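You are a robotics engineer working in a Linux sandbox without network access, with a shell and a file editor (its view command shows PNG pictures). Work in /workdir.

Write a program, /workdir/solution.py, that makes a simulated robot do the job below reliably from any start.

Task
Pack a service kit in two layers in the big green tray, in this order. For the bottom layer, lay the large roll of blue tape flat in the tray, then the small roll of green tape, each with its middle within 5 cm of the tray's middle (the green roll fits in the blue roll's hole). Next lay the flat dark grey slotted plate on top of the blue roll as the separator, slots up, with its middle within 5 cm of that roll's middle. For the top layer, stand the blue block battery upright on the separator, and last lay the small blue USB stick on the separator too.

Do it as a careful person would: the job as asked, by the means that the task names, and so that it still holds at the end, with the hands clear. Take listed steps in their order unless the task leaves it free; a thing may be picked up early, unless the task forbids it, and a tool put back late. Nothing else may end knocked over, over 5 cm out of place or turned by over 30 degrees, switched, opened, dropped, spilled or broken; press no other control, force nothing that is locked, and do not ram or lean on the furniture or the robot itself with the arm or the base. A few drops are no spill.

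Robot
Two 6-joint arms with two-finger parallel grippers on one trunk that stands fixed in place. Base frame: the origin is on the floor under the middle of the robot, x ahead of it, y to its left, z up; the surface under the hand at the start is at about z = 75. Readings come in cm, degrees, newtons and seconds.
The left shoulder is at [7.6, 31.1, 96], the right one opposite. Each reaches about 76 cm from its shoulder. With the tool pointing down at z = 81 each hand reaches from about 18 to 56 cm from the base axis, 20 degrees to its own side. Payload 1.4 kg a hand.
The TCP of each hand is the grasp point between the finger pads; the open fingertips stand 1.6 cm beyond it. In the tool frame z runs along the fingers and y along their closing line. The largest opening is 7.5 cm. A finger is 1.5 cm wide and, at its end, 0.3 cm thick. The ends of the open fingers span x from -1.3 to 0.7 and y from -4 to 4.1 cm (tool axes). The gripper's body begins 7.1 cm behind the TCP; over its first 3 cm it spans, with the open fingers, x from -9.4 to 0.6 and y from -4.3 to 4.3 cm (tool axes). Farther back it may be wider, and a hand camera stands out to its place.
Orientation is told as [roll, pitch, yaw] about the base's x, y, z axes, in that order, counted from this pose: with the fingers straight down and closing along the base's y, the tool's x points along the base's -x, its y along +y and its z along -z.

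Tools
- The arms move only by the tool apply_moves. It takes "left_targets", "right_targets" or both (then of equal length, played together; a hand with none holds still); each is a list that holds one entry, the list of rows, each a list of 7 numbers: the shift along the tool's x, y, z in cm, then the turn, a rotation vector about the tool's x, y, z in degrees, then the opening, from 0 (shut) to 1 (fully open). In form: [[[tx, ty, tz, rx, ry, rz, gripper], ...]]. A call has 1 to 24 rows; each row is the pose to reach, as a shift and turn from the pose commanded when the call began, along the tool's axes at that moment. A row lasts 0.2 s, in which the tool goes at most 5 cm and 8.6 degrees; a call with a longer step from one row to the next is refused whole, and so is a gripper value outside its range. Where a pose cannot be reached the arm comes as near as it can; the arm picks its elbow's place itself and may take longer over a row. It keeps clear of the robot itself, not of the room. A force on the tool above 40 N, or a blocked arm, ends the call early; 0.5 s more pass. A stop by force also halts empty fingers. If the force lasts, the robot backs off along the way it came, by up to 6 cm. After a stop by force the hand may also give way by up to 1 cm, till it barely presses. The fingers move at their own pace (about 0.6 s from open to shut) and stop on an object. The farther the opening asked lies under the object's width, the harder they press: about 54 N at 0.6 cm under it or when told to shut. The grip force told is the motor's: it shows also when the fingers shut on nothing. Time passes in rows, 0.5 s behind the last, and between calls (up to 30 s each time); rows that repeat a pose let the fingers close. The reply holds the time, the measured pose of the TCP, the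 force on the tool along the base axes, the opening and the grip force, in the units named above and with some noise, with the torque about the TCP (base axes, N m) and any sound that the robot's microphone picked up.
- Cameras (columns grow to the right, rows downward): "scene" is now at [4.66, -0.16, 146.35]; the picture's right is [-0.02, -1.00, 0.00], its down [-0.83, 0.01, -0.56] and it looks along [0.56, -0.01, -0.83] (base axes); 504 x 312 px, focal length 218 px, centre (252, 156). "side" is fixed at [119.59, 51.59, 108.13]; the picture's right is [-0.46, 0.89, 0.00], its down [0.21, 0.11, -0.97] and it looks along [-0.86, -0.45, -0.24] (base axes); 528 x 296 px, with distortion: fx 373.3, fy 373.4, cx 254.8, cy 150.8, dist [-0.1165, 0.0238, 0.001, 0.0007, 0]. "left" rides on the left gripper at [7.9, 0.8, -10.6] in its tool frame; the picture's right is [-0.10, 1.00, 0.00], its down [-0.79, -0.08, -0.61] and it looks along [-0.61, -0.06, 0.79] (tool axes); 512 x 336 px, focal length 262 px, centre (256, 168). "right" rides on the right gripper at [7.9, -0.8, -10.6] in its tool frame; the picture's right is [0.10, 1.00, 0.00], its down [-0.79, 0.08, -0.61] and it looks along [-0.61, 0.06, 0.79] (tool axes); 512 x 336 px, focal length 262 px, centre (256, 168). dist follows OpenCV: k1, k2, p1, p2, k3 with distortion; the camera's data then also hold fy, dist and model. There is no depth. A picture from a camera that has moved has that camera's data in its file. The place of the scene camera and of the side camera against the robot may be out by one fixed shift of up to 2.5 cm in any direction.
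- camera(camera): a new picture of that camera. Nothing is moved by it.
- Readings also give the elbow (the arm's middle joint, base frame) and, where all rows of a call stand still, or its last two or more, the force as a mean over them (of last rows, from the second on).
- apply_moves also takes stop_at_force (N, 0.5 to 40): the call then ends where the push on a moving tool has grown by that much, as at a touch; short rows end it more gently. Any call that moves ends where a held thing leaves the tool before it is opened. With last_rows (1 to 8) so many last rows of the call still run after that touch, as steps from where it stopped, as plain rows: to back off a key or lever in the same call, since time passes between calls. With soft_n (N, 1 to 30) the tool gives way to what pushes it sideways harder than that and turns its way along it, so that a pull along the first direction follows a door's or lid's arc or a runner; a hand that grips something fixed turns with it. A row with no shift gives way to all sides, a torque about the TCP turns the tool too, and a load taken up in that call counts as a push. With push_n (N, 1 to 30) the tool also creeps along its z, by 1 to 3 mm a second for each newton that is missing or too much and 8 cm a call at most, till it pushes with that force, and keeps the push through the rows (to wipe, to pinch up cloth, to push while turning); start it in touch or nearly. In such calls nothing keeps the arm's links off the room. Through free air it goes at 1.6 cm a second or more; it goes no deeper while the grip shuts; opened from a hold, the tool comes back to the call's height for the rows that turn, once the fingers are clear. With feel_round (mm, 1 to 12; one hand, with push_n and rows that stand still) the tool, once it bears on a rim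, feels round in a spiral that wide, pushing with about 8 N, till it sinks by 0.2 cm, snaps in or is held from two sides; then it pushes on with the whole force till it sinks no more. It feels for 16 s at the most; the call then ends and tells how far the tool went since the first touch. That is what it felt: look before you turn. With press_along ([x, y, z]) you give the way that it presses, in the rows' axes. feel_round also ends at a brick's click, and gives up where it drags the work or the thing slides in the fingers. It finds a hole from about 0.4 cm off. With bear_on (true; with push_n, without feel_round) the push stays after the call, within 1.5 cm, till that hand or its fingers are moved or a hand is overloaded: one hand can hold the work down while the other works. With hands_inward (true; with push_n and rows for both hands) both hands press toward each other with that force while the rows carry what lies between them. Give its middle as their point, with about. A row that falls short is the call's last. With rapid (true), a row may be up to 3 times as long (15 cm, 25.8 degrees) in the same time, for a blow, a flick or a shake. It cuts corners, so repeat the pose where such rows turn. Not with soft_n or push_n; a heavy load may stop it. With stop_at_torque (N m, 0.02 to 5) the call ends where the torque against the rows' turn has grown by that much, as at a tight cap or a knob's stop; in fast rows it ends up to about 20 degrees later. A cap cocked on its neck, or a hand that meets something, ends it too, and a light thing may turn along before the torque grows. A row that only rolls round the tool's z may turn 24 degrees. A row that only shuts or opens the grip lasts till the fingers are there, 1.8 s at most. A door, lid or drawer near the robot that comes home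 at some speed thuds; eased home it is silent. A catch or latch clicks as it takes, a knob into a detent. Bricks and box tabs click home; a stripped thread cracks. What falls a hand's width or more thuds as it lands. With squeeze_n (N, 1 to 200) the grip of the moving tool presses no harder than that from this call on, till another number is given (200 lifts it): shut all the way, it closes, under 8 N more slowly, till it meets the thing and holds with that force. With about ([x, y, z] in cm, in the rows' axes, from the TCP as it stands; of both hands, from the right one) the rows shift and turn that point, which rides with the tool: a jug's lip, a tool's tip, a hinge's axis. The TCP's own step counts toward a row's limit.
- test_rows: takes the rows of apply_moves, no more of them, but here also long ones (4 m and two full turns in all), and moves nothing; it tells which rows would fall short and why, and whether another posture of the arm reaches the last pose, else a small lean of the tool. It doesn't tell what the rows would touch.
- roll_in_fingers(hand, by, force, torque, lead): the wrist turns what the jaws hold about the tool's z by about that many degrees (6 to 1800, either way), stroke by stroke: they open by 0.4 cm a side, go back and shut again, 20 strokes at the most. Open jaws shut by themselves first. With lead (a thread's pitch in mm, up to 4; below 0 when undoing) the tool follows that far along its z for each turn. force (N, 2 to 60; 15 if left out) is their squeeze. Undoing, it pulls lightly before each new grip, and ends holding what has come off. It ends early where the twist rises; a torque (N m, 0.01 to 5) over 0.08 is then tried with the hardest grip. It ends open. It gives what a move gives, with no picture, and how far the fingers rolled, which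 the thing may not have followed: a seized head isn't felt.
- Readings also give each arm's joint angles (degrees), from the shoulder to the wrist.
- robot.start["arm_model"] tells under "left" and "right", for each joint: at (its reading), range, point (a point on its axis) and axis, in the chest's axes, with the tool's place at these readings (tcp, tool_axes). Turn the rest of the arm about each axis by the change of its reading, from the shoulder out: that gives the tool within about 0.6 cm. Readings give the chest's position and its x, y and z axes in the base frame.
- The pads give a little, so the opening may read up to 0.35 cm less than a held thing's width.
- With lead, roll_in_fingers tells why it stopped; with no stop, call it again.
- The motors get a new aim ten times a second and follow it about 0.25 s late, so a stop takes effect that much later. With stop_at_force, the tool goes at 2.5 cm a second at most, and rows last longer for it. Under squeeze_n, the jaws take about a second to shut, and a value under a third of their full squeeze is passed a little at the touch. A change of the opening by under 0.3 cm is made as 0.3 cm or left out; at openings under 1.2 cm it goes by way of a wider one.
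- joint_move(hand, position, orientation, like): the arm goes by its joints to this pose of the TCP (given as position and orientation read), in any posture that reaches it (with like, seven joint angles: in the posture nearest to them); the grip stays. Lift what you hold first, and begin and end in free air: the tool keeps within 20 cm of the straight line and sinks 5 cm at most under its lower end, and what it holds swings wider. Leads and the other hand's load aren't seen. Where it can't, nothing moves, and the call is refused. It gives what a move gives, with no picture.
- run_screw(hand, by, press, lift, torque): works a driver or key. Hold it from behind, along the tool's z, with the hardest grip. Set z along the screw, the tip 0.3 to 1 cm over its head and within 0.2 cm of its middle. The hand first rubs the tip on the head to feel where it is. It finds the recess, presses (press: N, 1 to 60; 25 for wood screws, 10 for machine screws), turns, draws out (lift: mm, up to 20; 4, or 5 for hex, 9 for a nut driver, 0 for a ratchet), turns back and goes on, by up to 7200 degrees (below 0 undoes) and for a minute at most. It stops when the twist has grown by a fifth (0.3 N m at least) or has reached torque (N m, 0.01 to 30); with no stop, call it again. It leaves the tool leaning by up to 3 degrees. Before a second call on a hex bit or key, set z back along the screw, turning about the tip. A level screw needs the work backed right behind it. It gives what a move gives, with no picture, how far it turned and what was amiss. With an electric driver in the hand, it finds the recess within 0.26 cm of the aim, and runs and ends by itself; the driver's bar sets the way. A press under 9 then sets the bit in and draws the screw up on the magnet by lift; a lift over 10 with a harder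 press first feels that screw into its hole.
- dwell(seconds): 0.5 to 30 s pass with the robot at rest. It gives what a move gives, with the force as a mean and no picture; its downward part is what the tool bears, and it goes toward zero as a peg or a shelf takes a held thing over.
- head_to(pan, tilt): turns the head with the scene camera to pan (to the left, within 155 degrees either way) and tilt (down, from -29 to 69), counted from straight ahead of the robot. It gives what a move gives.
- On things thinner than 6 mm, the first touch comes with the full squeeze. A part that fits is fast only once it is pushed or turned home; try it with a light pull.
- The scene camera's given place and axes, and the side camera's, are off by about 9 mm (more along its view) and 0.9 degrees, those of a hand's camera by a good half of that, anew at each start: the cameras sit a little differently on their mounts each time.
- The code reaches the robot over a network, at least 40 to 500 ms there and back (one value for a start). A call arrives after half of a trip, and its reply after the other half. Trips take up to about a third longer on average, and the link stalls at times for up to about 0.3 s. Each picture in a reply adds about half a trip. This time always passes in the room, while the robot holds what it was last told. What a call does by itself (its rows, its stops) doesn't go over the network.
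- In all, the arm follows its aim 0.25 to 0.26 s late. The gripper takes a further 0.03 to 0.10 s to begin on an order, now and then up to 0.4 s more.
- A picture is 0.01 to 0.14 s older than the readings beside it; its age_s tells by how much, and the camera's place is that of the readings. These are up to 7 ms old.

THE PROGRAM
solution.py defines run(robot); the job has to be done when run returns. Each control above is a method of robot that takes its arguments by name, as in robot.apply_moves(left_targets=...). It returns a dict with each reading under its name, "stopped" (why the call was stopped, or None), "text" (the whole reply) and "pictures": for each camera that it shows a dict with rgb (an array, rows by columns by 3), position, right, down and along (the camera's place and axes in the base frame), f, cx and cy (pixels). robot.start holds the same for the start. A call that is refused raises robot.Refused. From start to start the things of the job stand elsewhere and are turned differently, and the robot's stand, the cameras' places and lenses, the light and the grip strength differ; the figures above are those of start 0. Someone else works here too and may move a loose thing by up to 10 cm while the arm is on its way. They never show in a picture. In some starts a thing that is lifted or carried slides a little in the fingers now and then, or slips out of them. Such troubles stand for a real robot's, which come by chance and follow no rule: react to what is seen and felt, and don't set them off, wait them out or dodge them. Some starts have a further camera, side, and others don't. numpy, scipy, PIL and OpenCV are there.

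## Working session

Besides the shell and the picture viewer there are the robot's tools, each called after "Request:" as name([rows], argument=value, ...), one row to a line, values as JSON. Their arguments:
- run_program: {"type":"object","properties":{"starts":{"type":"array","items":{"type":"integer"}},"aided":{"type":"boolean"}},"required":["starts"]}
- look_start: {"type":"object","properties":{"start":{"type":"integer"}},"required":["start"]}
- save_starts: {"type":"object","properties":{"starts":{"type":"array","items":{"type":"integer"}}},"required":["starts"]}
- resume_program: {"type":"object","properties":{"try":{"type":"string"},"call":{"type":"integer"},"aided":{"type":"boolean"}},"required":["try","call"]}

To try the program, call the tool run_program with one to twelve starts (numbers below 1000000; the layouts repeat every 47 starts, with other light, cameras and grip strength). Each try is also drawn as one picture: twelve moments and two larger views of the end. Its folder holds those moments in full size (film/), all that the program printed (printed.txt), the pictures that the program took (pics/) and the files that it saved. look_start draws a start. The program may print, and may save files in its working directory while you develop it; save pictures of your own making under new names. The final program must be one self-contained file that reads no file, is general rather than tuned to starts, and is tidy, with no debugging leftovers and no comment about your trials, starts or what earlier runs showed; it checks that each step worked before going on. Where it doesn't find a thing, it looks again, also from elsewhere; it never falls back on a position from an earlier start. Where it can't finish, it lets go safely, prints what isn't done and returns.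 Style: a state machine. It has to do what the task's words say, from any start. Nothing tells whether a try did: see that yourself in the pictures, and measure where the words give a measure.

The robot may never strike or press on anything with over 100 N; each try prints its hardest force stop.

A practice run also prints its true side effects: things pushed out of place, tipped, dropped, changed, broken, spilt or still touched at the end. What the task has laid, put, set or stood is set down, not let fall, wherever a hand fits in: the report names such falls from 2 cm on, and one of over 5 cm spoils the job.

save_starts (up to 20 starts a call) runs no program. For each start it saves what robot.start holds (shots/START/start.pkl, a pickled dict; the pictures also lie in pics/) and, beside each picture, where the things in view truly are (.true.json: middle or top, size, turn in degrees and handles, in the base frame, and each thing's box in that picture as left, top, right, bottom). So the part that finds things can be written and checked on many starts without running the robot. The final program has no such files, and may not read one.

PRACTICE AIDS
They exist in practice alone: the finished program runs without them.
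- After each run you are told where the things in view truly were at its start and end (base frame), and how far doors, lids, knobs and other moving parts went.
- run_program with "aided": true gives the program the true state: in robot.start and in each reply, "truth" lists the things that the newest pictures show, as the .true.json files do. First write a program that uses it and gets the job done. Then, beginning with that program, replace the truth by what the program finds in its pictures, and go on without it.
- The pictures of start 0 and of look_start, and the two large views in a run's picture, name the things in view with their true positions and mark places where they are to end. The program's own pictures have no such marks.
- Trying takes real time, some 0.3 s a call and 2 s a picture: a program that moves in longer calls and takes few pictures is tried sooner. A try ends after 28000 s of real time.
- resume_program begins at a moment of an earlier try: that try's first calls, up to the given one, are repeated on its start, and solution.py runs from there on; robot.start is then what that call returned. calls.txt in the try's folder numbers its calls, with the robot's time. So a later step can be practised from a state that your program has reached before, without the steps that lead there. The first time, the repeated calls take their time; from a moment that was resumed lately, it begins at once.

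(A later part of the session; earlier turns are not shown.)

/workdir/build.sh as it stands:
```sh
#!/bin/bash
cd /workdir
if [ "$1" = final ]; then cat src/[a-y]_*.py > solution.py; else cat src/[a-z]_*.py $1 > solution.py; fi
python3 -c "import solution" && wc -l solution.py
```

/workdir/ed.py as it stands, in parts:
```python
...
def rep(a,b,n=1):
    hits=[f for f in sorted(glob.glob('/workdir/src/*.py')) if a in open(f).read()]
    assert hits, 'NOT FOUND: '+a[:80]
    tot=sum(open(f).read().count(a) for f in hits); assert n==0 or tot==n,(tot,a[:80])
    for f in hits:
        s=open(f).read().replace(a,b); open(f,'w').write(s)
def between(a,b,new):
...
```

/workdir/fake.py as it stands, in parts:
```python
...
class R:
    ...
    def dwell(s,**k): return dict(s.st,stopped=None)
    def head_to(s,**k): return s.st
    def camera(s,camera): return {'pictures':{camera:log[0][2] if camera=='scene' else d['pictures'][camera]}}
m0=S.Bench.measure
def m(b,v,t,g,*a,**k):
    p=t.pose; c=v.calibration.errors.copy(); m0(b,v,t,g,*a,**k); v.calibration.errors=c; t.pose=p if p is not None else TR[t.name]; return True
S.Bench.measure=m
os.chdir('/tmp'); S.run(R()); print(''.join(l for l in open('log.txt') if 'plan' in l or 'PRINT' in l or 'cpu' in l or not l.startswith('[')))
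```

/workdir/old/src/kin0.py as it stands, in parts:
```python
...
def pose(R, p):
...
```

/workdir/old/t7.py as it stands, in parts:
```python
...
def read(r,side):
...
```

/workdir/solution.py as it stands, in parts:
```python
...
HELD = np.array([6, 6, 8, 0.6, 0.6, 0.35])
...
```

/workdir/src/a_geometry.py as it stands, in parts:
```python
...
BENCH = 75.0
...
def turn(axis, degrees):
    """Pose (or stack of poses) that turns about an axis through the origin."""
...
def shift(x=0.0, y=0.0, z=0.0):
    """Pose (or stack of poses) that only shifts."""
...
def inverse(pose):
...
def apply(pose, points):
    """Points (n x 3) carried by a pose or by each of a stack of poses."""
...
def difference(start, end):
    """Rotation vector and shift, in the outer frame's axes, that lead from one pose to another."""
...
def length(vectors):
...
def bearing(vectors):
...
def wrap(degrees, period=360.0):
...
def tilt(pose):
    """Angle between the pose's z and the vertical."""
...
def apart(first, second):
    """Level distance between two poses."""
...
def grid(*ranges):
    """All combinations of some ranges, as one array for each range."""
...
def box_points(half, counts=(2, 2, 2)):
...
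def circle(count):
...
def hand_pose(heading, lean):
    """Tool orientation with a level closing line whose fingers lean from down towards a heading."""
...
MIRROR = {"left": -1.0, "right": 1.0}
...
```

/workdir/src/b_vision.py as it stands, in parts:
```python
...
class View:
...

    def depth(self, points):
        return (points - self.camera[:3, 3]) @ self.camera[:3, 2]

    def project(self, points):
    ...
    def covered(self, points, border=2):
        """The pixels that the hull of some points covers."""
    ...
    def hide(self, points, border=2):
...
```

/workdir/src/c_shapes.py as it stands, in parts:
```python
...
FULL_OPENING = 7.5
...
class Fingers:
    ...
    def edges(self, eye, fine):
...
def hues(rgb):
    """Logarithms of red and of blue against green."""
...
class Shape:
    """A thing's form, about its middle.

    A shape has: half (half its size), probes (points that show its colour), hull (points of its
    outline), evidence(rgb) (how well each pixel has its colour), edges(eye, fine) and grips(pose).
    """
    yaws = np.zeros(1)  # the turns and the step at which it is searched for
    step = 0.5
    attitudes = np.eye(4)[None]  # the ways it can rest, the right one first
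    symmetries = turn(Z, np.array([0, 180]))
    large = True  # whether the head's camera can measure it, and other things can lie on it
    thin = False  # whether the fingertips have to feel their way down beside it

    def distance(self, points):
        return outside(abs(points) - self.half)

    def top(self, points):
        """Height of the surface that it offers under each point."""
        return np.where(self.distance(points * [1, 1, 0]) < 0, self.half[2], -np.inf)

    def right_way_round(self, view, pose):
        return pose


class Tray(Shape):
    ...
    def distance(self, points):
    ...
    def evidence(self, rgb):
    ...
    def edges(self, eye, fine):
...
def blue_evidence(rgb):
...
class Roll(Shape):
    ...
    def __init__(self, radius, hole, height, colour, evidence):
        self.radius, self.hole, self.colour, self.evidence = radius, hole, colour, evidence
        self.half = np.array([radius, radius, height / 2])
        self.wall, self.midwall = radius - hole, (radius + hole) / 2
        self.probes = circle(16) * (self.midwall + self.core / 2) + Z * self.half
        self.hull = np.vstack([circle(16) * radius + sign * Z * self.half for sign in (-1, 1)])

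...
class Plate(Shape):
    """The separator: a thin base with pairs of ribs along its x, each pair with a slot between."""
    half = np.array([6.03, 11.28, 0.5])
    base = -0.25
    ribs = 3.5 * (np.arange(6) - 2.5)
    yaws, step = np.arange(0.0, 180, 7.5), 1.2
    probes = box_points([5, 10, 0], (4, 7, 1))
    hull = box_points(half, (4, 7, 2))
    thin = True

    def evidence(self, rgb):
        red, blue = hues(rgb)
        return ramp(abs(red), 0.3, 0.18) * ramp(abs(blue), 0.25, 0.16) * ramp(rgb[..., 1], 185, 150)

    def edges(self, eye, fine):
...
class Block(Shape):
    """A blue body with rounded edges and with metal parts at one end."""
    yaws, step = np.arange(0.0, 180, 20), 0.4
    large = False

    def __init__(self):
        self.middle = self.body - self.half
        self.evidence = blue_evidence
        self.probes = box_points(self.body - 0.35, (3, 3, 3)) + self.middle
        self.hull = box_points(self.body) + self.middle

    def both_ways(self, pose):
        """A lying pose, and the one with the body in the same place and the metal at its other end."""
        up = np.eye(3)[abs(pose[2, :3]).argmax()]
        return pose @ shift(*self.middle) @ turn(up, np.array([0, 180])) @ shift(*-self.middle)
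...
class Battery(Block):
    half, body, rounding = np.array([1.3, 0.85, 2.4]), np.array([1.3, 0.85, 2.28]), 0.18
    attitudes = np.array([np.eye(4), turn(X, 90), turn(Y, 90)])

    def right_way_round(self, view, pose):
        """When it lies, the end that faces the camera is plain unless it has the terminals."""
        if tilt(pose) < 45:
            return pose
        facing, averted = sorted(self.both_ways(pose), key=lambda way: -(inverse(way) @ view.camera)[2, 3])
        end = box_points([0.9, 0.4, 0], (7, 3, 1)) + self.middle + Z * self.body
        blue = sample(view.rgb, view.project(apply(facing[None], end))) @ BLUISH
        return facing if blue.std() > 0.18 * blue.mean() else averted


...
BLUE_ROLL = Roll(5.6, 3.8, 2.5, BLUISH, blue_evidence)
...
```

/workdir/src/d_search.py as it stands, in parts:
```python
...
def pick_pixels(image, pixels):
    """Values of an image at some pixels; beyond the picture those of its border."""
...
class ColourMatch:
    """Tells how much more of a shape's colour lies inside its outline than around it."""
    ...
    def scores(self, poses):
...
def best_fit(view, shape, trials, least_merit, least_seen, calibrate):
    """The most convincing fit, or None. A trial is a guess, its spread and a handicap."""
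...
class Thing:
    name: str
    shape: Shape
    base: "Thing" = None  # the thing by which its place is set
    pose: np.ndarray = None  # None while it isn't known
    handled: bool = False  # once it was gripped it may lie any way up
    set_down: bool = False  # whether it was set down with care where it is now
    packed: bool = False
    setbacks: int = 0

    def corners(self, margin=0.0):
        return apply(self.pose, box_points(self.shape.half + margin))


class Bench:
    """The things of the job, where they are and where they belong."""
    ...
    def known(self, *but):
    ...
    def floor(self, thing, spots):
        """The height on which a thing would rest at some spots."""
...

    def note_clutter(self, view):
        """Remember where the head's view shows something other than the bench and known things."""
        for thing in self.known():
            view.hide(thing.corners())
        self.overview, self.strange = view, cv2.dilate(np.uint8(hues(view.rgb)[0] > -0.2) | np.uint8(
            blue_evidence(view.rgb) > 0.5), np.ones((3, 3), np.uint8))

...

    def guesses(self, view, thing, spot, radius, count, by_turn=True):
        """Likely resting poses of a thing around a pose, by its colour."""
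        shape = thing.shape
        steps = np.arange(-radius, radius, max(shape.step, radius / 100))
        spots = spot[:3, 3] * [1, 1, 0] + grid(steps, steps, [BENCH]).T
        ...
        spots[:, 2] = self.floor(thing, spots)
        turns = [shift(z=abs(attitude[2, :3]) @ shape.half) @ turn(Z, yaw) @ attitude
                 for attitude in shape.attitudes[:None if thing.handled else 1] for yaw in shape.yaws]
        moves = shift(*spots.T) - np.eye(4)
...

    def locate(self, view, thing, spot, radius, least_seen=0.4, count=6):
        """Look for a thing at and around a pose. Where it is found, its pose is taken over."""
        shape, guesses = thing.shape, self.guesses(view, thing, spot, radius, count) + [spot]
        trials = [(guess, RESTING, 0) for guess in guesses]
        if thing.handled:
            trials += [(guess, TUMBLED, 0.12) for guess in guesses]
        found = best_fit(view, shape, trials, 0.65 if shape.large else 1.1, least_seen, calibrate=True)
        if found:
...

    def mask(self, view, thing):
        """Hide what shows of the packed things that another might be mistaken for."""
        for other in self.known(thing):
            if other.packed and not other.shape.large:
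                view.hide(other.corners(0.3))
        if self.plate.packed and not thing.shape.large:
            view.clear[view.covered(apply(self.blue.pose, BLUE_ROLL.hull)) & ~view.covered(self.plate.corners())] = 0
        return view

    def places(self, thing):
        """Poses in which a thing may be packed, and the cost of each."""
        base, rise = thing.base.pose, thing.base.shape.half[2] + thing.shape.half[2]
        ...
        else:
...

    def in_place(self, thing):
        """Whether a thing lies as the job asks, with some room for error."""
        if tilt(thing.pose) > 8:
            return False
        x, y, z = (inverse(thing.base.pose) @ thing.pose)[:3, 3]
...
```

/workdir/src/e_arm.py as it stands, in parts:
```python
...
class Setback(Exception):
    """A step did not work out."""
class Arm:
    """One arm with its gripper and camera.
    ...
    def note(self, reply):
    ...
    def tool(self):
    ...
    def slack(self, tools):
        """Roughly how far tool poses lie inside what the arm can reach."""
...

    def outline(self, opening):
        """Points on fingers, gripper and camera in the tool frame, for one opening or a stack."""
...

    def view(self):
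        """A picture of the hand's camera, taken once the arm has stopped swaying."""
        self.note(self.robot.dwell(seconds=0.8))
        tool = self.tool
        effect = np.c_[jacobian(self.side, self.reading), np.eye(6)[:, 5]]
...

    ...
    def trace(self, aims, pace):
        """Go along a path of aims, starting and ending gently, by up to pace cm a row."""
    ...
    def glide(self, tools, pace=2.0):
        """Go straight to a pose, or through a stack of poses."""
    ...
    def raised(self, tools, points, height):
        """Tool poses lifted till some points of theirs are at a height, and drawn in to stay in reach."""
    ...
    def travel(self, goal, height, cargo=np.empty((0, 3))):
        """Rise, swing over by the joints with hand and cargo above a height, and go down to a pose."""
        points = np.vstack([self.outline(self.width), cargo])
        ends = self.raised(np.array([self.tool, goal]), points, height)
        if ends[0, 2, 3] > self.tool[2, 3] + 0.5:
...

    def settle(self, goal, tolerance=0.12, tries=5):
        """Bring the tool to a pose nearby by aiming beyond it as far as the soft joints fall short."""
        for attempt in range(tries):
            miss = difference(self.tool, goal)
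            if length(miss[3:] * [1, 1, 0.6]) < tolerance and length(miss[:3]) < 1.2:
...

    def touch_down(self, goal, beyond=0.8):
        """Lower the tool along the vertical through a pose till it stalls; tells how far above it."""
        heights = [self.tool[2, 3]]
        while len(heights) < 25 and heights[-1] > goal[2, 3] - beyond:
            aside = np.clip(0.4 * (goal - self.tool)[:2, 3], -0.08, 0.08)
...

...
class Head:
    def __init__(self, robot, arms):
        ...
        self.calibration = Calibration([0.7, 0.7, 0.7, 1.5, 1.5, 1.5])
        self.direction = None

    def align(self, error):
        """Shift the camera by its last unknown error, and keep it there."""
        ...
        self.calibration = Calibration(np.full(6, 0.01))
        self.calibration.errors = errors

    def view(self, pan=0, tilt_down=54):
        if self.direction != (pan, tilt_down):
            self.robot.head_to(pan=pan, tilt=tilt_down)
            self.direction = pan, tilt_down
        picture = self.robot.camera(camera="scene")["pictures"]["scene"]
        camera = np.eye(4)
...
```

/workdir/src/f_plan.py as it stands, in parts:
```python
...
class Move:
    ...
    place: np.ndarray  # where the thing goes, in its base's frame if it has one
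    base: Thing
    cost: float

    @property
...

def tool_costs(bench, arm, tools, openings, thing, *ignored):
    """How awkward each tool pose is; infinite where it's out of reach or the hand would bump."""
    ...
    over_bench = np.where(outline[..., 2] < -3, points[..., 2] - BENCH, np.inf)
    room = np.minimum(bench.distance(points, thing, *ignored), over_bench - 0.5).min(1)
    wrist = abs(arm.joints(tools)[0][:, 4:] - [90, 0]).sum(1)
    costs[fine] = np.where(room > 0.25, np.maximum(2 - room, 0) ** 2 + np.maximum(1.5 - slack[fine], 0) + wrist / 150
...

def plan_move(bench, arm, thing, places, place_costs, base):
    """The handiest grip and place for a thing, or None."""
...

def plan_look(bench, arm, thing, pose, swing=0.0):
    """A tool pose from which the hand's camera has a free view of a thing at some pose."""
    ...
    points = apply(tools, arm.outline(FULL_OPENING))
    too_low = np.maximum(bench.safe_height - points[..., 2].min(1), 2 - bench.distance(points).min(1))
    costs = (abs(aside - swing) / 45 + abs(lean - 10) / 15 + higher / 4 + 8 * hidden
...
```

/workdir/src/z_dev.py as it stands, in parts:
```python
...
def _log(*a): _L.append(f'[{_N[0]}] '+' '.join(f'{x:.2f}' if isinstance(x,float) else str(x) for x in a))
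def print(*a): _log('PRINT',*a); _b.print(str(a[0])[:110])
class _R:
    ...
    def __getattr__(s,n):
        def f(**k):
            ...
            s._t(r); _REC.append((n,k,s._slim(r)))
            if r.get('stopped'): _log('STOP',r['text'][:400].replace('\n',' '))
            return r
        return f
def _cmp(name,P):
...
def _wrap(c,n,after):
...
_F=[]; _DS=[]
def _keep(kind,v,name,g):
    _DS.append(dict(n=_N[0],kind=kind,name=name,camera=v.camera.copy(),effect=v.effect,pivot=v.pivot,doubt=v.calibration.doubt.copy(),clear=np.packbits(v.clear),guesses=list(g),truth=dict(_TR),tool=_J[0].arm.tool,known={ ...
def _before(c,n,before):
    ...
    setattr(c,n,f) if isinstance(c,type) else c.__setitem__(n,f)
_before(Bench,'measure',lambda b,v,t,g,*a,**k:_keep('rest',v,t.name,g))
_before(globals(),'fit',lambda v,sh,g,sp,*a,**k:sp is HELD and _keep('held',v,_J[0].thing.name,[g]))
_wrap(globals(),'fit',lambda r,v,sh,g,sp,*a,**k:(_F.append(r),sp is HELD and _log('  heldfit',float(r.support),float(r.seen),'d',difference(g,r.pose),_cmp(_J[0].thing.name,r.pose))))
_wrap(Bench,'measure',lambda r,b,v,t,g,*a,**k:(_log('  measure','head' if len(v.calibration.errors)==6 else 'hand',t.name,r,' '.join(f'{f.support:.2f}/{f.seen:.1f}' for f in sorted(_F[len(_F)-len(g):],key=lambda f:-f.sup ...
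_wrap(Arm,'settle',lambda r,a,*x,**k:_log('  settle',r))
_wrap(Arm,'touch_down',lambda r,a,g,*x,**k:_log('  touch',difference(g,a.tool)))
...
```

```bash
cd /workdir && python3 - <<'E'
from ed import *
rep('''    thin = False  # whether the fingertips have to feel their way down beside it
''','''    thin = False  # whether the fingertips have to feel their way down beside it
    least_merit, least_seen = 0.65, 0.3  # what a fit needs to be believed

    def resting(self, attitude, yaw):
        """Its pose on a level surface through the origin."""
        return shift(z=abs(attitude[2, :3]) @ self.half) @ turn(Z, yaw) @ attitude
''')
rep('''    large = False

''','''    large = False
    least_merit, least_seen = 1.1, 0.75

''')
rep('''        self.hull = box_points(self.body) + self.middle
''','''        self.hull = box_points(self.body) + self.middle
        self.solid = self.middle[None]
''')
rep('self.probes = circle(16) * (self.midwall','self.probes = self.solid = circle(16) * (self.midwall')
rep('    probes = box_points([5, 10, 0], (4, 7, 1))','    probes = solid = box_points([5, 10, 0], (4, 7, 1))')
rep('''    outline), evidence(rgb) (how well each pixel has its colour), edges(eye, fine) and grips(pose).
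''','''    outline), solid (points over which a fingertip can press), evidence(rgb) (how well each pixel
    has its colour), edges(eye, fine) and grips(pose).
''')
rep('turn(X, 90), turn(Y, 90)]','turn(X, 90), turn(X, 90) @ turn(Z, 90)]')
rep('''        turns = [shift(z=abs(attitude[2, :3]) @ shape.half) @ turn(Z, yaw) @ attitude
''','''        turns = [shape.resting(attitude, yaw)
''')
rep('def locate(self, view, thing, spot, radius, least_seen=0.4, count=6):','def locate(self, view, thing, spot, radius, count=6):')
rep('0.65 if shape.large else 1.1, least_seen, calibrate=True)','shape.least_merit, shape.least_seen, calibrate=True)')
rep('''    def in_place(self, thing):''','''    def blocked(self, thing, points, margin):
        """Whether something else is near any point, for each of some sets of points."""
        return ((self.distance(points, thing) < margin) | self.in_clutter(points, thing)).any(-1)

    def spare_places(self, arm, thing, attitude):
        """Poses on free parts of the bench where a thing is easy to grip anew, and the cost of each."""
        way, far, yaw = grid(np.arange(-40, 41, 10), (28, 34, 40, 46), np.arange(0, 360, 30))
        spots = shift(*arm.base[:2], BENCH) @ turn(Z, way) @ shift(x=far)
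        around = apply(spots, box_points((X + Y) * (thing.shape.half.max() + 2), (7, 7, 1)) + Z)
        free = ~self.blocked(thing, around, 1) & (self.floor(thing, spots[:, :3, 3]) == BENCH)
        costs = abs(wrap(yaw, 180)) / 30 + abs(far - 38) / 20 + abs(way) / 100
        return (spots @ thing.shape.resting(attitude, yaw))[free], costs[free]

    def in_place(self, thing):''')
rep('''        if tilt(thing.pose) > 8:
''','''        if not thing.set_down or tilt(thing.pose) > 8:
''')
# ---- arm
rep('''        points = np.vstack([self.outline(self.width), cargo])
''','''        self.check_reach(goal)
        points = np.vstack([self.outline(self.width), cargo])
''')
rep('''    def outline(self, opening):''','''    def check_reach(self, tool):
        if self.slack(tool) < -0.4:
            raise Setback(f"the {self.side} arm does not reach there")

    def outline(self, opening):''')
rep('''        for attempt in range(tries):
''','''        self.check_reach(goal)
        for attempt in range(tries):
''')
rep('def touch_down(self, goal, beyond=0.8):','def touch_down(self, goal, beyond=1.2):')
rep('while len(heights) < 25 and heights[-1]','while heights[-1]')
rep('''    def view(self, pan=0, tilt_down=54):
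        if self.direction != (pan, tilt_down):
            self.robot.head_to(pan=pan, tilt=tilt_down)
            self.direction = pan, tilt_down
''','''    def view(self, pan=0):
        if pan != self.pan:
            self.robot.head_to(pan=pan, tilt=54)
            self.pan = pan
''')
rep('self.direction = None','self.pan = None')
# ---- plan
rep('''    base: Thing
    cost: float
''','''    base: Thing = None
    cost: float = 0.0
''')
between('def plan_move(','def plan_look(','''def best_pairing(bench, arm, thing, grips, places, place_costs, base):
    """The handiest of all moves that some grips and places make, or None."""
    grip, place = grid(np.arange(len(grips.cost)), np.arange(len(places))).astype(int)
    tools = places[place] @ grips.hold[grip]
    costs = grips.cost[grip] + np.broadcast_to(place_costs, len(places))[place]
    chosen = np.argsort(costs + 3 * np.maximum(1.5 - arm.slack(tools), 0))[:3000]
    grip, place = grip[chosen], place[chosen]
    costs = costs[chosen] + tool_costs(bench, arm, tools[chosen], grips[grip].width + 1, thing, base, bench.green)
    if not np.isfinite(costs).any():
        return None
    best = costs.argmin()
    return Move(grips[grip[best]], inverse(base.pose if base else np.eye(4)) @ places[place[best]], base, costs[best])


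def plan_move(bench, arm, thing):
    """The handiest move into the kit, or to a spare place if that saves much trouble, or None."""
    grips = thing.shape.grips(thing.pose)
    grips.cost += tool_costs(bench, arm, thing.pose @ grips.approach, grips.opening, thing)
    grips = grips[np.argsort(grips.cost)[:np.isfinite(grips.cost).sum()]]
    grips = grips[np.sort(np.unique(grips.hold.round(2), axis=0, return_index=True)[1])[:250]]
    move = best_pairing(bench, arm, thing, grips, *bench.places(thing), thing.base)
    for attitude, detour in zip(thing.shape.attitudes, (4, 8, 8)):
        if not move or move.cost > grips.cost[0] + detour:
            places, costs = bench.spare_places(arm, thing, attitude)
            relay = best_pairing(bench, arm, thing, grips, places, costs + detour, None)
            move = min(filter(None, (move, relay)), key=lambda choice: choice.cost, default=None)
    return move


def plan_tug(bench, arm, thing):
    """Start and end of a stroke in which the shut fingertips drag a thing to a handier spot, or None."""
    points = apply(thing.pose, thing.shape.solid)
    x, y, _ = points[length(points - arm.base).argmin()]
    outward = bearing(thing.pose[:3, 3] - arm.base)
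    aside, lean, roll, way = grid((-30, 0, 30), np.arange(0, 66, 5), np.arange(-90, 91, 30), np.arange(-150, 181, 30))
    starts = shift(x, y, thing.corners()[:, 2].max()) @ hand_pose(outward + aside, lean) @ turn(Z, roll) @ shift(z=-1.48)
    strokes = shift(*-6 * turn(Z, outward + way)[:, :3, 0].T)
    ends, moved = strokes @ starts, apply(strokes @ thing.pose, thing.shape.hull) + Z
    costs = (tool_costs(bench, arm, starts, 0.0, thing) + tool_costs(bench, arm, ends, 0.0, thing) + abs(way) / 30
             + np.maximum(4 - bench.distance(moved, thing).min(1), 0) ** 2 + 2 * bench.blocked(thing, moved, 0))
    return (starts[costs.argmin()], ends[costs.argmin()]) if np.isfinite(costs).any() else None


''')
rep('too_low = np.maximum(bench.safe_height - points','too_low = np.maximum(bench.safe_height + 1.5 - points')
rep('''    room = np.minimum(bench.distance(points, thing, *ignored), over_bench - 0.5).min(1)
''','''    room = np.minimum(bench.distance(points + 0.6 * Z, thing, *ignored), over_bench - 0.5).min(1)
''') if 0 else None
E
cat > src/g_job.py <<'E'


# -------------------------------------------------------------------------------- state machine

MOST_ATTEMPTS = 14  # for each thing
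WORK_AREA = shift(50, 0, BENCH), 62
SWEEP = shift(*grid((32, 49, 66), np.arange(-54, 55, 18), [BENCH + 1]))


class State(Enum):
    SURVEY = auto()
    INSPECT = auto()
    PLAN = auto()
    TUG = auto()
    GRASP = auto()
    CARRY = auto()
    SET_DOWN = auto()
    VERIFY = auto()
    RECOVER = auto()
    FINISH = auto()
    DONE = auto()


class Job:
    """Each state is a method of the same name that returns the next state or raises a Setback."""

    def __init__(self, robot):
        self.robot = robot
        self.arms = [Arm(robot, side) for side in MIRROR]
        self.head = Head(robot, self.arms)
        self.bench = Bench()
        self.arm, self.thing = self.arms[0], self.bench.kit[0]
        self.spots = []  # poses at which the thing is still to be looked for
        self.moves = []  # the move under way, and those to fall back on with the thing in hand
        self.held = None  # the thing's pose in the tool frame while it is gripped

    def run(self):
        state = State.SURVEY
        while state is not State.DONE:
            try:
                state = getattr(self, state.name.lower())()
            except (Setback, self.robot.Refused) as trouble:
                print(f"{self.thing.name}, {state.name.lower()}: {trouble}")
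                state = State.DONE if state is State.FINISH else State.RECOVER
        for thing in self.bench.kit:
            if not thing.packed:
                print(f"Not done: the {thing.name} is not packed.")

    def survey(self):
        """With the arms aside, check the tray and what is in it, and find likely places of the next thing."""
        bench = self.bench
        self.thing.attempts += 1
        if self.thing.attempts > MOST_ATTEMPTS:
            return State.FINISH
        self.park(*self.arms)
        view = self.find_tray()
        for thing in bench.kit:
            seen = copy(thing)
            if thing.shape.large and bench.locate(view, seen, *((thing.pose, 14) if thing.packed else WORK_AREA)):
                if not thing.packed or apart(seen.pose, thing.pose) > 2.5:
                    thing.pose, thing.packed = seen.pose, False
        bench.note_clutter(view)
        for thing in bench.kit:
            thing.packed = thing.packed and bench.in_place(thing)
            if not thing.packed:
                self.thing, self.spots = thing, [] if thing.pose is None else [thing.pose]
                self.spots += bench.guesses(bench.mask(view, thing), thing, *WORK_AREA, count=4, by_turn=False)
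                self.spots += sorted(SWEEP, key=lambda spot: apart(spot, (self.spots + [bench.tray.pose])[0]))
                return State.INSPECT
        return State.FINISH

    def inspect(self):
        """Measure the thing from close by at the next likely place."""
        if not self.spots:
            self.thing.attempts += 3
            raise Setback("it is not to be found")
        bench, thing, spot = self.bench, self.thing, self.spots.pop(0)
        self.take_arm(self.arms_near(spot)[0])
        if not bench.locate(self.look_at(spot), thing, spot, 15):
            thing.pose, self.spots = None, [other for other in self.spots if apart(other, spot) > 5]
            return State.INSPECT
        if apart(thing.pose, spot) > 4 and not bench.locate(self.look_at(thing.pose), thing, thing.pose, 4):
            return State.INSPECT
        if not self.head.aligned:
            self.align_head()
        thing.packed = bench.in_place(thing)
        return State.SURVEY if thing.packed else State.PLAN

    def plan(self):
        for arm in self.arms_near(self.thing.pose):
            move = plan_move(self.bench, arm, self.thing)
            if move:
                self.take_arm(arm)
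                self.moves = [move, move, Move(move.grip, self.thing.pose)]
                return State.GRASP
        return State.TUG

    def tug(self):
        """Drag a thing that can't be gripped where it lies."""
        arm, stroke = self.arm, plan_tug(self.bench, self.arm, self.thing)
        if not stroke:
            raise Setback("there is no way to get at it")
        planned, arm.opening = self.thing.pose, 0.0
        self.hover(shift(z=3) @ stroke[0])
        start, end = (shift(*(self.thing.pose - planned)[:3, 3]) @ tool for tool in stroke)
        arm.settle(shift(z=0.6) @ start, tolerance=0.2)
        arm.touch_down(start)
        arm.trace([shift(*(end - start)[:3, 3] - 0.3 * Z) @ arm.aim], pace=0.6)
        self.thing.pose = shift(*(end - start)[:3, 3]) @ self.thing.pose
        return State.SURVEY

    def grasp(self):
        arm, thing, grip = self.arm, self.thing, self.moves[0].grip
        arm.opening = grip.opening
        self.hover(shift(z=grip.depth + 1.8) @ thing.pose @ grip.approach)
        goal = thing.pose @ grip.approach
        arm.settle(shift(z=grip.depth + 0.7) @ goal, tolerance=0.25)
        if thing.shape.thin:
            arm.settle(shift(z=0.5) @ goal, tolerance=0.2)
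            arm.touch_down(goal)
        else:
            arm.settle(goal, tolerance=0.2)
        arm.grip(0)
        if abs(arm.width - grip.width) > 0.9:
            arm.grip(grip.opening)
            raise Setback("the fingers did not get hold of it")
        self.held = inverse(shift(z=arm.tool[2, 3] - goal[2, 3]) @ thing.pose @ grip.hold) @ thing.pose
        thing.pose, thing.handled, thing.set_down = None, True, False
        return State.CARRY

    def carry(self):
        above = shift(z=self.rim_height() + 2.8) @ self.moves[0].goal @ inverse(self.held)
        self.arm.travel(above, self.bench.safe_height, apply(self.held, self.thing.shape.hull))
        return State.SET_DOWN

    def set_down(self):
        for above in (1.2, 0.6):
            goal = self.sight_place()
            self.arm.settle(shift(z=self.rim_height() + above) @ goal)
        if abs(self.arm.touch_down(goal)) > 1.1:
            raise Setback("it does not come to rest at the height of its place")
        self.let_go()
        return State.VERIFY

    def verify(self):
        """Look whether the thing lies as it should, and whether the others of its layer still do."""
        bench, thing = self.bench, self.thing
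        view = self.look_at(thing.pose)
        layer = bench.kit[:2] if thing in bench.kit[:2] else bench.kit[2:]
        for other in layer:
            if other is thing or other.packed:
                other.packed = bench.locate(view, other, other.pose, 8) and bench.in_place(other)
        if self.moves[0].base and not thing.packed:
            raise Setback("it is not seen to lie as it should")
        return State.SURVEY

    def recover(self):
        """Go on with a thing that is still in hand; else note where it fell and begin anew."""
        if self.held is None:
            return State.SURVEY
        self.arm.pause()
        if self.arm.width < 0.6:
            self.thing.pose, self.held = self.bench.below(self.thing, self.arm.tool @ self.held), None
            return State.SURVEY
        self.moves = self.moves[1:]
        if self.moves:
            return State.CARRY
        try:
            self.arm.touch_down(self.bench.below(self.thing, self.arm.tool @ self.held) @ inverse(self.held))
        finally:
            self.let_go()
        return State.SURVEY

    def finish(self):
        self.park(*self.arms)
        return State.DONE

    def arms_near(self, pose):
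        """The arms, the handier one for a place first."""
        return sorted(self.arms, key=lambda arm: length(pose[:3, 3] - arm.base) - 10 * (arm is self.arm))

    def park(self, *arms):
        for arm in arms:
            if length((arm.tool - arm.rest)[:3, 3]) > 4:
                arm.travel(arm.rest, self.bench.safe_height)

    def take_arm(self, arm):
        self.arm = arm
        self.park(*(other for other in self.arms if other is not arm))

    def look_at(self, pose):
        """A view of the thing at some pose, from another side with each attempt."""
        arm, swing = self.arm, (0, 45, -45)[self.thing.attempts % 3]
        arm.travel(plan_look(self.bench, arm, self.thing, pose, swing), self.bench.safe_height)
        if arm.opening < FULL_OPENING:
            arm.grip(FULL_OPENING)
        return arm.view()

    def hover(self, tool):
        """Go to a pose just over the thing and measure it once more from there."""
        bench, thing, planned = self.bench, self.thing, self.thing.pose
        self.arm.travel(tool, bench.safe_height)
        found = bench.locate(self.arm.view(), thing, planned, 2.5)
        change = difference(planned, thing.pose)
        if not found or length(change[:3]) > 15 or length(change[3:]) > 1.8:
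            raise Setback("it is no longer where it was")

    def rim_height(self):
        """How far the held thing has to be let down inside another."""
        return 2 * BLUE_ROLL.half[2] if self.thing is self.bench.green and self.moves[0].base else 0.0

    def sight_place(self):
        """Measure how the thing sits in the hand and where its base is; gives the tool's goal."""
        bench, arm, shape, move = self.bench, self.arm, self.thing.shape, self.moves[0]
        view = arm.view()
        if arm.width < 0.6:
            raise Setback("it has slipped out")
        expected = arm.tool @ self.held
        trials = [(expected, GRIPPED, 0)] + [(shift(z=-drop) @ expected, SLID, 0.08) for drop in (0, 0.7, 1.4, 2.1)]
        found = best_fit(view, shape, trials, least_merit=0.6, least_seen=0.15, calibrate=False)
        if found:
            self.held = inverse(arm.tool) @ found.pose
        view.hide(apply(arm.tool @ self.held, shape.hull), 4)
        if move.base and self.thing not in (bench.blue, bench.plate):
            before = move.base.pose
            if not bench.locate(view, move.base, before, 12) or apart(move.base.pose, before) > 2.5:
                raise Setback(f"the {move.base.name} is not where it was")
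        room_for_finger = 0.42 * np.sign(self.held[1, 3]) * (self.rim_height() > 0)
        return move.goal @ inverse(self.held) @ shift(y=room_for_finger)

    def let_go(self):
        arm, thing = self.arm, self.thing
        thing.pose, thing.set_down, self.held = arm.tool @ self.held, True, None
        arm.grip(arm.width + (0.7 if thing is self.bench.green else 1.6))
        arm.settle(arm.raised(arm.tool, arm.outline(arm.width), thing.corners()[:, 2].max() + 1.5), tries=1)

    def find_tray(self):
        """Gives a view from the head with the tray in it. What is packed goes along if it has moved."""
        bench, before = self.bench, self.bench.tray.pose
        for pan in (0, 20, -20):
            view = self.head.view(pan)
            if bench.locate(view, bench.tray, WORK_AREA[0] if before is None else before, 40, count=12):
                break
        else:
            raise Setback("the tray is not to be seen")
        for thing in bench.known():
            if thing.packed and apart(carried := bench.tray.pose @ inverse(before) @ thing.pose, thing.pose) > 1:
                thing.pose = carried
        return view

    def align_head(self):
        """Correct the head camera's place by the thing that a hand's camera has just measured."""
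        seen = copy(self.thing)
        if seen.shape.large and self.bench.locate(self.head.view(), seen, seen.pose, 6):
            error = (self.thing.pose - seen.pose)[:3, 3] * [1, 1, 0]
            self.head.align(error)
            self.bench.overview.camera = shift(*error) @ self.bench.overview.camera
            for thing in self.bench.known(self.thing):
                thing.pose = thing.pose if thing.packed else shift(*error) @ thing.pose


def run(robot):
    Job(robot).run()
E
python3 - <<'E'
import sys; sys.path.insert(0,'/workdir')
from ed import *
rep('    setbacks: int = 0\n','    attempts: int = 0\n')
rep('''        self.pan = None
''','''        self.pan, self.aligned = None, False
''')
rep('''        self.calibration.errors = errors
''','''        self.calibration.errors, self.aligned = errors, True
''')
between('    def mask(','    def places(','''    def mask(self, view, thing):
        """The view without what shows of packed things that this one might be mistaken for."""
        view = view.copy()
        for other in self.known(thing):
            if other.packed and not other.shape.large:
                view.hide(other.corners(0.3))
        if self.plate.packed and not thing.shape.large:
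            view.clear[view.covered(apply(self.blue.pose, BLUE_ROLL.hull)) & ~view.covered(self.plate.corners())] = 0
        return view

''')
rep('''        shape, guesses = thing.shape, self.guesses(view, thing, spot, radius, count) + [spot]
''','''        shape, masked = thing.shape, self.mask(view, thing)
        guesses = self.guesses(masked, thing, spot, radius, count) + [spot]
''')
rep('found = best_fit(view, shape, trials, shape.least_merit','found = best_fit(masked, shape, trials, shape.least_merit')
rep('''    def depth(self, points):''','''    def copy(self):
        view = copy(self)
        view.clear = self.clear.copy()
        return view

    def depth(self, points):''')
between('    def note_clutter(','    def guesses(','''    def below(self, thing, pose):
        """A pose moved straight down to about where the thing would rest."""
        return shift(z=self.floor(thing, pose[None, :3, 3])[0] - apply(pose, thing.shape.hull)[:, 2].min()) @ pose

    def note_clutter(self, view):
        """Remember where the head's view shows something other than the bench and known things."""
        self.overview = view.copy()
        strange = (hues(view.rgb)[0] > -0.2) | (blue_evidence(view.rgb) > 0.5)
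        self.overview.clear &= cv2.dilate(np.uint8(strange), np.ones((3, 3), np.uint8))
        for thing in self.known():
            self.overview.hide(thing.corners())

    def in_clutter(self, points, thing):
        """Whether points may lie in some other thing that stands on the bench."""
        strange = self.overview.clear & ~self.overview.covered(thing.corners(0.5))
        feet = points * [1, 1, 0] + BENCH * Z
        inside = [pick_pixels(strange, self.overview.project(part)) > 0 for part in (points - 0.5 * Z, feet)]
        return np.all(inside, 0) & (points[..., 2] < BENCH + 6)

''')
# dev hooks
rep("_before(Bench,'measure',lambda b,v,t,g,*a,**k:_keep('rest',v,t.name,g))","_before(Bench,'locate',lambda b,v,t,g,r,*a,**k:_keep('rest',v,t.name,[g],r))")
rep("_before(globals(),'fit',lambda v,sh,g,sp,*a,**k:sp is HELD and _keep('held',v,_J[0].thing.name,[g]))","_before(globals(),'best_fit',lambda v,sh,tr,*a,**k:k['calibrate'] or _keep('held',v,_J[0].thing.name,[tr[0][0]],0))")
rep("def _keep(kind,v,name,g):\n    _DS.append(dict(","def _keep(kind,v,name,g,radius):\n    _DS.append(dict(radius=radius,")
rep("doubt=v.calibration.doubt.copy()","doubt=v.doubt.copy()")
between("_wrap(globals(),'fit',lambda","_wrap(Arm,'settle'",'''def _bf(r,v,sh,tr,*a,**k):
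    _F[:]=[f'{r.support:.2f}/{r.seen:.1f}/{ColourMatch(v,sh).scores(r.pose[None])[0]:.2f}/{r.errors@inverse(v.doubt)@r.errors:.0f}' if r else 'none']
    if not k['calibrate']: _log('  heldfit',_F[0],*(['d',difference(tr[0][0],r.pose),_cmp(_J[0].thing.name,r.pose)] if r else []))
_wrap(globals(),'best_fit',_bf)
_wrap(Bench,'locate',lambda r,b,v,t,g,*a,**k:_log('  measure','head' if len(v.doubt)==6 else 'hand',t.name,r,_F[0],_cmp(t.name,t.pose) if r else g[:3,3]))
''')
rep("_log('STOP',r['text'][:400].replace('\\n',' '))","_log('STOP',r['stopped'],r['left_position'],r['right_position'],r['left_grip_width'],r['right_grip_width'])")
E
python3 - <<'E'
s=open('/workdir/fake.py').read()
s=s.replace("m0=S.Bench.measure","m0=S.Bench.locate").replace("S.Bench.measure=m","S.Bench.locate=m\nS.Arm.touch_down=lambda a,g:(a.glide(g),0)[1]").replace("p if p is not None else TR[t.name]","p if p is not None else TR[t.name]")
open('/workdir/fake.py','w').write(s)
E
python3 --version; ./build.sh && python3 fake.py 1; python3 fake.py 4 | tail -12
```

```text
Python 3.13.15
1412 solution.py
CRASH ir/solution.py", line 896, in follow
    reply = self.robot.apply_moves(**{f"{self.side}_targets": [rows]}, **options)
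  File "/workdir/solution.py", line 1360, in f
    try: r=getattr(s.r,n)(**k)
           ~~~~~~~~~~~~~~^^^^^
  File "/workdir/fake.py", line 16, in apply_moves
    s.st[side+'_grip_width']=rows[-1,6]*7.5 or float(S._J[0].move.grip.width)
                                                     ^^^^^^^^^^^^
AttributeError: 'Job' object has no attribute 'move'. Did you mean: 'moves'?

[8]   plan left cost 0.02 lean 15.00 w 1.80 open 4.40 skew 0.00 q [-2.25 52.39 75.86 36.76 89.93 -0.25] [32.74 64.19 52.   48.82 89.42 -2.18] place [ 0.59 -0.74 -1.85]
  File "/workdir/solution.py", line 1406, in run
    _J[0]=Job(_R(robot)); _J[0].run()
                          ~~~~~~~~~^^
  File "/workdir/solution.py", line 1119, in run
    state = getattr(self, state.name.lower())()
  File "/workdir/solution.py", line 1399, in f
    def f(s): _log(n.upper(),s.thing.name); return g(s)
                                                   ~^^^
  File "/workdir/solution.py", line 1201, in grasp
    arm.grip(0)
    ~~~~~~~~^^^
  File "/workdir/solution.py", line 1373, in f
    r=g(*a,**k); after(r,*a,**k); return r
  File "/workdir/solution.py", line 959, in grip
    self.follow([self.aim] * 4, **options)
    ~~~~~~~~~~~^^^^^^^^^^^^^^^^^^^^^^^^^^^
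  File "/workdir/solution.py", line 896, in follow
    reply = self.robot.apply_moves(**{f"{self.side}_targets": [rows]}, **options)
  File "/workdir/solution.py", line 1360, in f
    try: r=getattr(s.r,n)(**k)
           ~~~~~~~~~~~~~~^^^^^
  File "/workdir/fake.py", line 16, in apply_moves
    s.st[side+'_grip_width']=rows[-1,6]*7.5 or float(S._J[0].move.grip.width)
                                                     ^^^^^^^^^^^^
AttributeError: 'Job' object has no attribute 'move'. Did you mean: 'moves'?

[15] cpu 1.95

  File "/workdir/solution.py", line 896, in follow
    reply = self.robot.apply_moves(**{f"{self.side}_targets": [rows]}, **options)
  File "/workdir/solution.py", line 1360, in f
    try: r=getattr(s.r,n)(**k)
           ~~~~~~~~~~~~~~^^^^^
  File "/workdir/fake.py", line 16, in apply_moves
    s.st[side+'_grip_width']=rows[-1,6]*7.5 or float(S._J[0].move.grip.width)
                                                     ^^^^^^^^^^^^
AttributeError: 'Job' object has no attribute 'move'. Did you mean: 'moves'?

[15] cpu 1.53
```

```bash
cd /workdir && python3 - <<'E'
from ed import *
rep('''    def view(self):
        """A picture of the hand's camera, taken once the arm has stopped swaying."""
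        self.note(self.robot.dwell(seconds=0.8))
''','''    def pause(self):
        """Wait till the arm has stopped swaying."""
        self.note(self.robot.dwell(seconds=0.8))

    def view(self):
        self.pause()
''')
E
sed -i 's/\.move\.grip/.moves[0].grip/; s/or float(S._J\[0\].moves\[0\].grip.width)/or (float(S._J[0].moves[0].grip.width) if "TUG" not in S._L[-1] else 0)/' fake.py; ./build.sh && python3 fake.py 1; python3 fake.py 4 | tail -12
```

```text
1415 solution.py
CRASH Traceback (most recent call last):
  File "/workdir/solution.py", line 1410, in run
    for a in _J[0].arms.values(): _log('cal',a.calibration.errors)
             ^^^^^^^^^^^^^^^^^
AttributeError: 'list' object has no attribute 'values'

[8]   plan left cost 0.02 lean 15.00 w 1.80 open 4.40 skew 0.00 q [-2.25 52.39 75.86 36.76 89.93 -0.25] [32.74 64.19 52.   48.82 89.42 -2.18] place [ 0.59 -0.74 -1.85]
[37]   plan left cost 0.03 lean 15.00 w 1.40 open 3.00 skew 0.00 q [ -2.38  27.36 121.25  16.42  89.13  -3.26] [35.26 64.21 51.97 48.82 90.07  0.25] place [ 0.   0.  -0.3]
[66]   plan right cost 1.32 lean 10.00 w 4.80 open 6.70 skew 0.00 q [-23.01  33.16 112.28  25.55  85.63 -25.67] [33.45 60.88 53.49 55.64 90.16  0.94] place [0.   0.   1.75]
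[99]   plan right cost 2.04 lean 30.00 w 2.60 open 5.20 skew 0.00 q [ -2.23  65.5   49.62  40.65 108.25  34.82] [31.43 46.22 77.77 26.01 89.47 -0.92] place [-3.    1.75  2.9 ]
[133]   plan right cost 4.06 lean 45.00 w 1.76 open 6.57 skew 24.00 q [ -3.02  74.36  42.69  25.92  62.35 -31.6 ] [ 36.09  35.97 109.6  -10.52  92.54   2.54] place [ 0.   -1.75  0.95]
  File "/workdir/solution.py", line 1410, in run
    for a in _J[0].arms.values(): _log('cal',a.calibration.errors)
             ^^^^^^^^^^^^^^^^^
AttributeError: 'list' object has no attribute 'values'

[161] cpu 11.48

[66]   plan right cost 4.27 lean 30.00 w 4.80 open 6.70 skew 0.00 q [  1.7   26.05 129.05  -3.77  99.22  16.33] [ 41.74  64.25  49.95  36.68  82.44 -13.3 ] place [0.   0.   1.75]
[96]   plan right cost 2.70 lean 42.50 w 2.60 open 5.20 skew 0.00 q [ 14.73  68.13  49.33  27.58  64.11 -31.99] [ 40.09  62.6   52.34  23.82  78.67 -12.63] place [-3.    1.75  2.9 ]
[129]   plan none
[129]   plan none
[144]   plan right cost 3.57 lean 42.50 w 5.80 open 7.50 skew 0.00 q [17.76 74.5  42.45 21.05 97.24  7.97] [ 37.14  51.71  78.05   9.49  76.73 -14.91] place [1.5  2.8  0.95]
  File "/workdir/solution.py", line 1410, in run
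    for a in _J[0].arms.values(): _log('cal',a.calibration.errors)
             ^^^^^^^^^^^^^^^^^
AttributeError: 'list' object has no attribute 'values'

[172] cpu 10.56
```

```bash
cd /workdir && sed -i 's/arms.values()/arms/' src/z_dev.py && ./build.sh
```

```text
1415 solution.py
```

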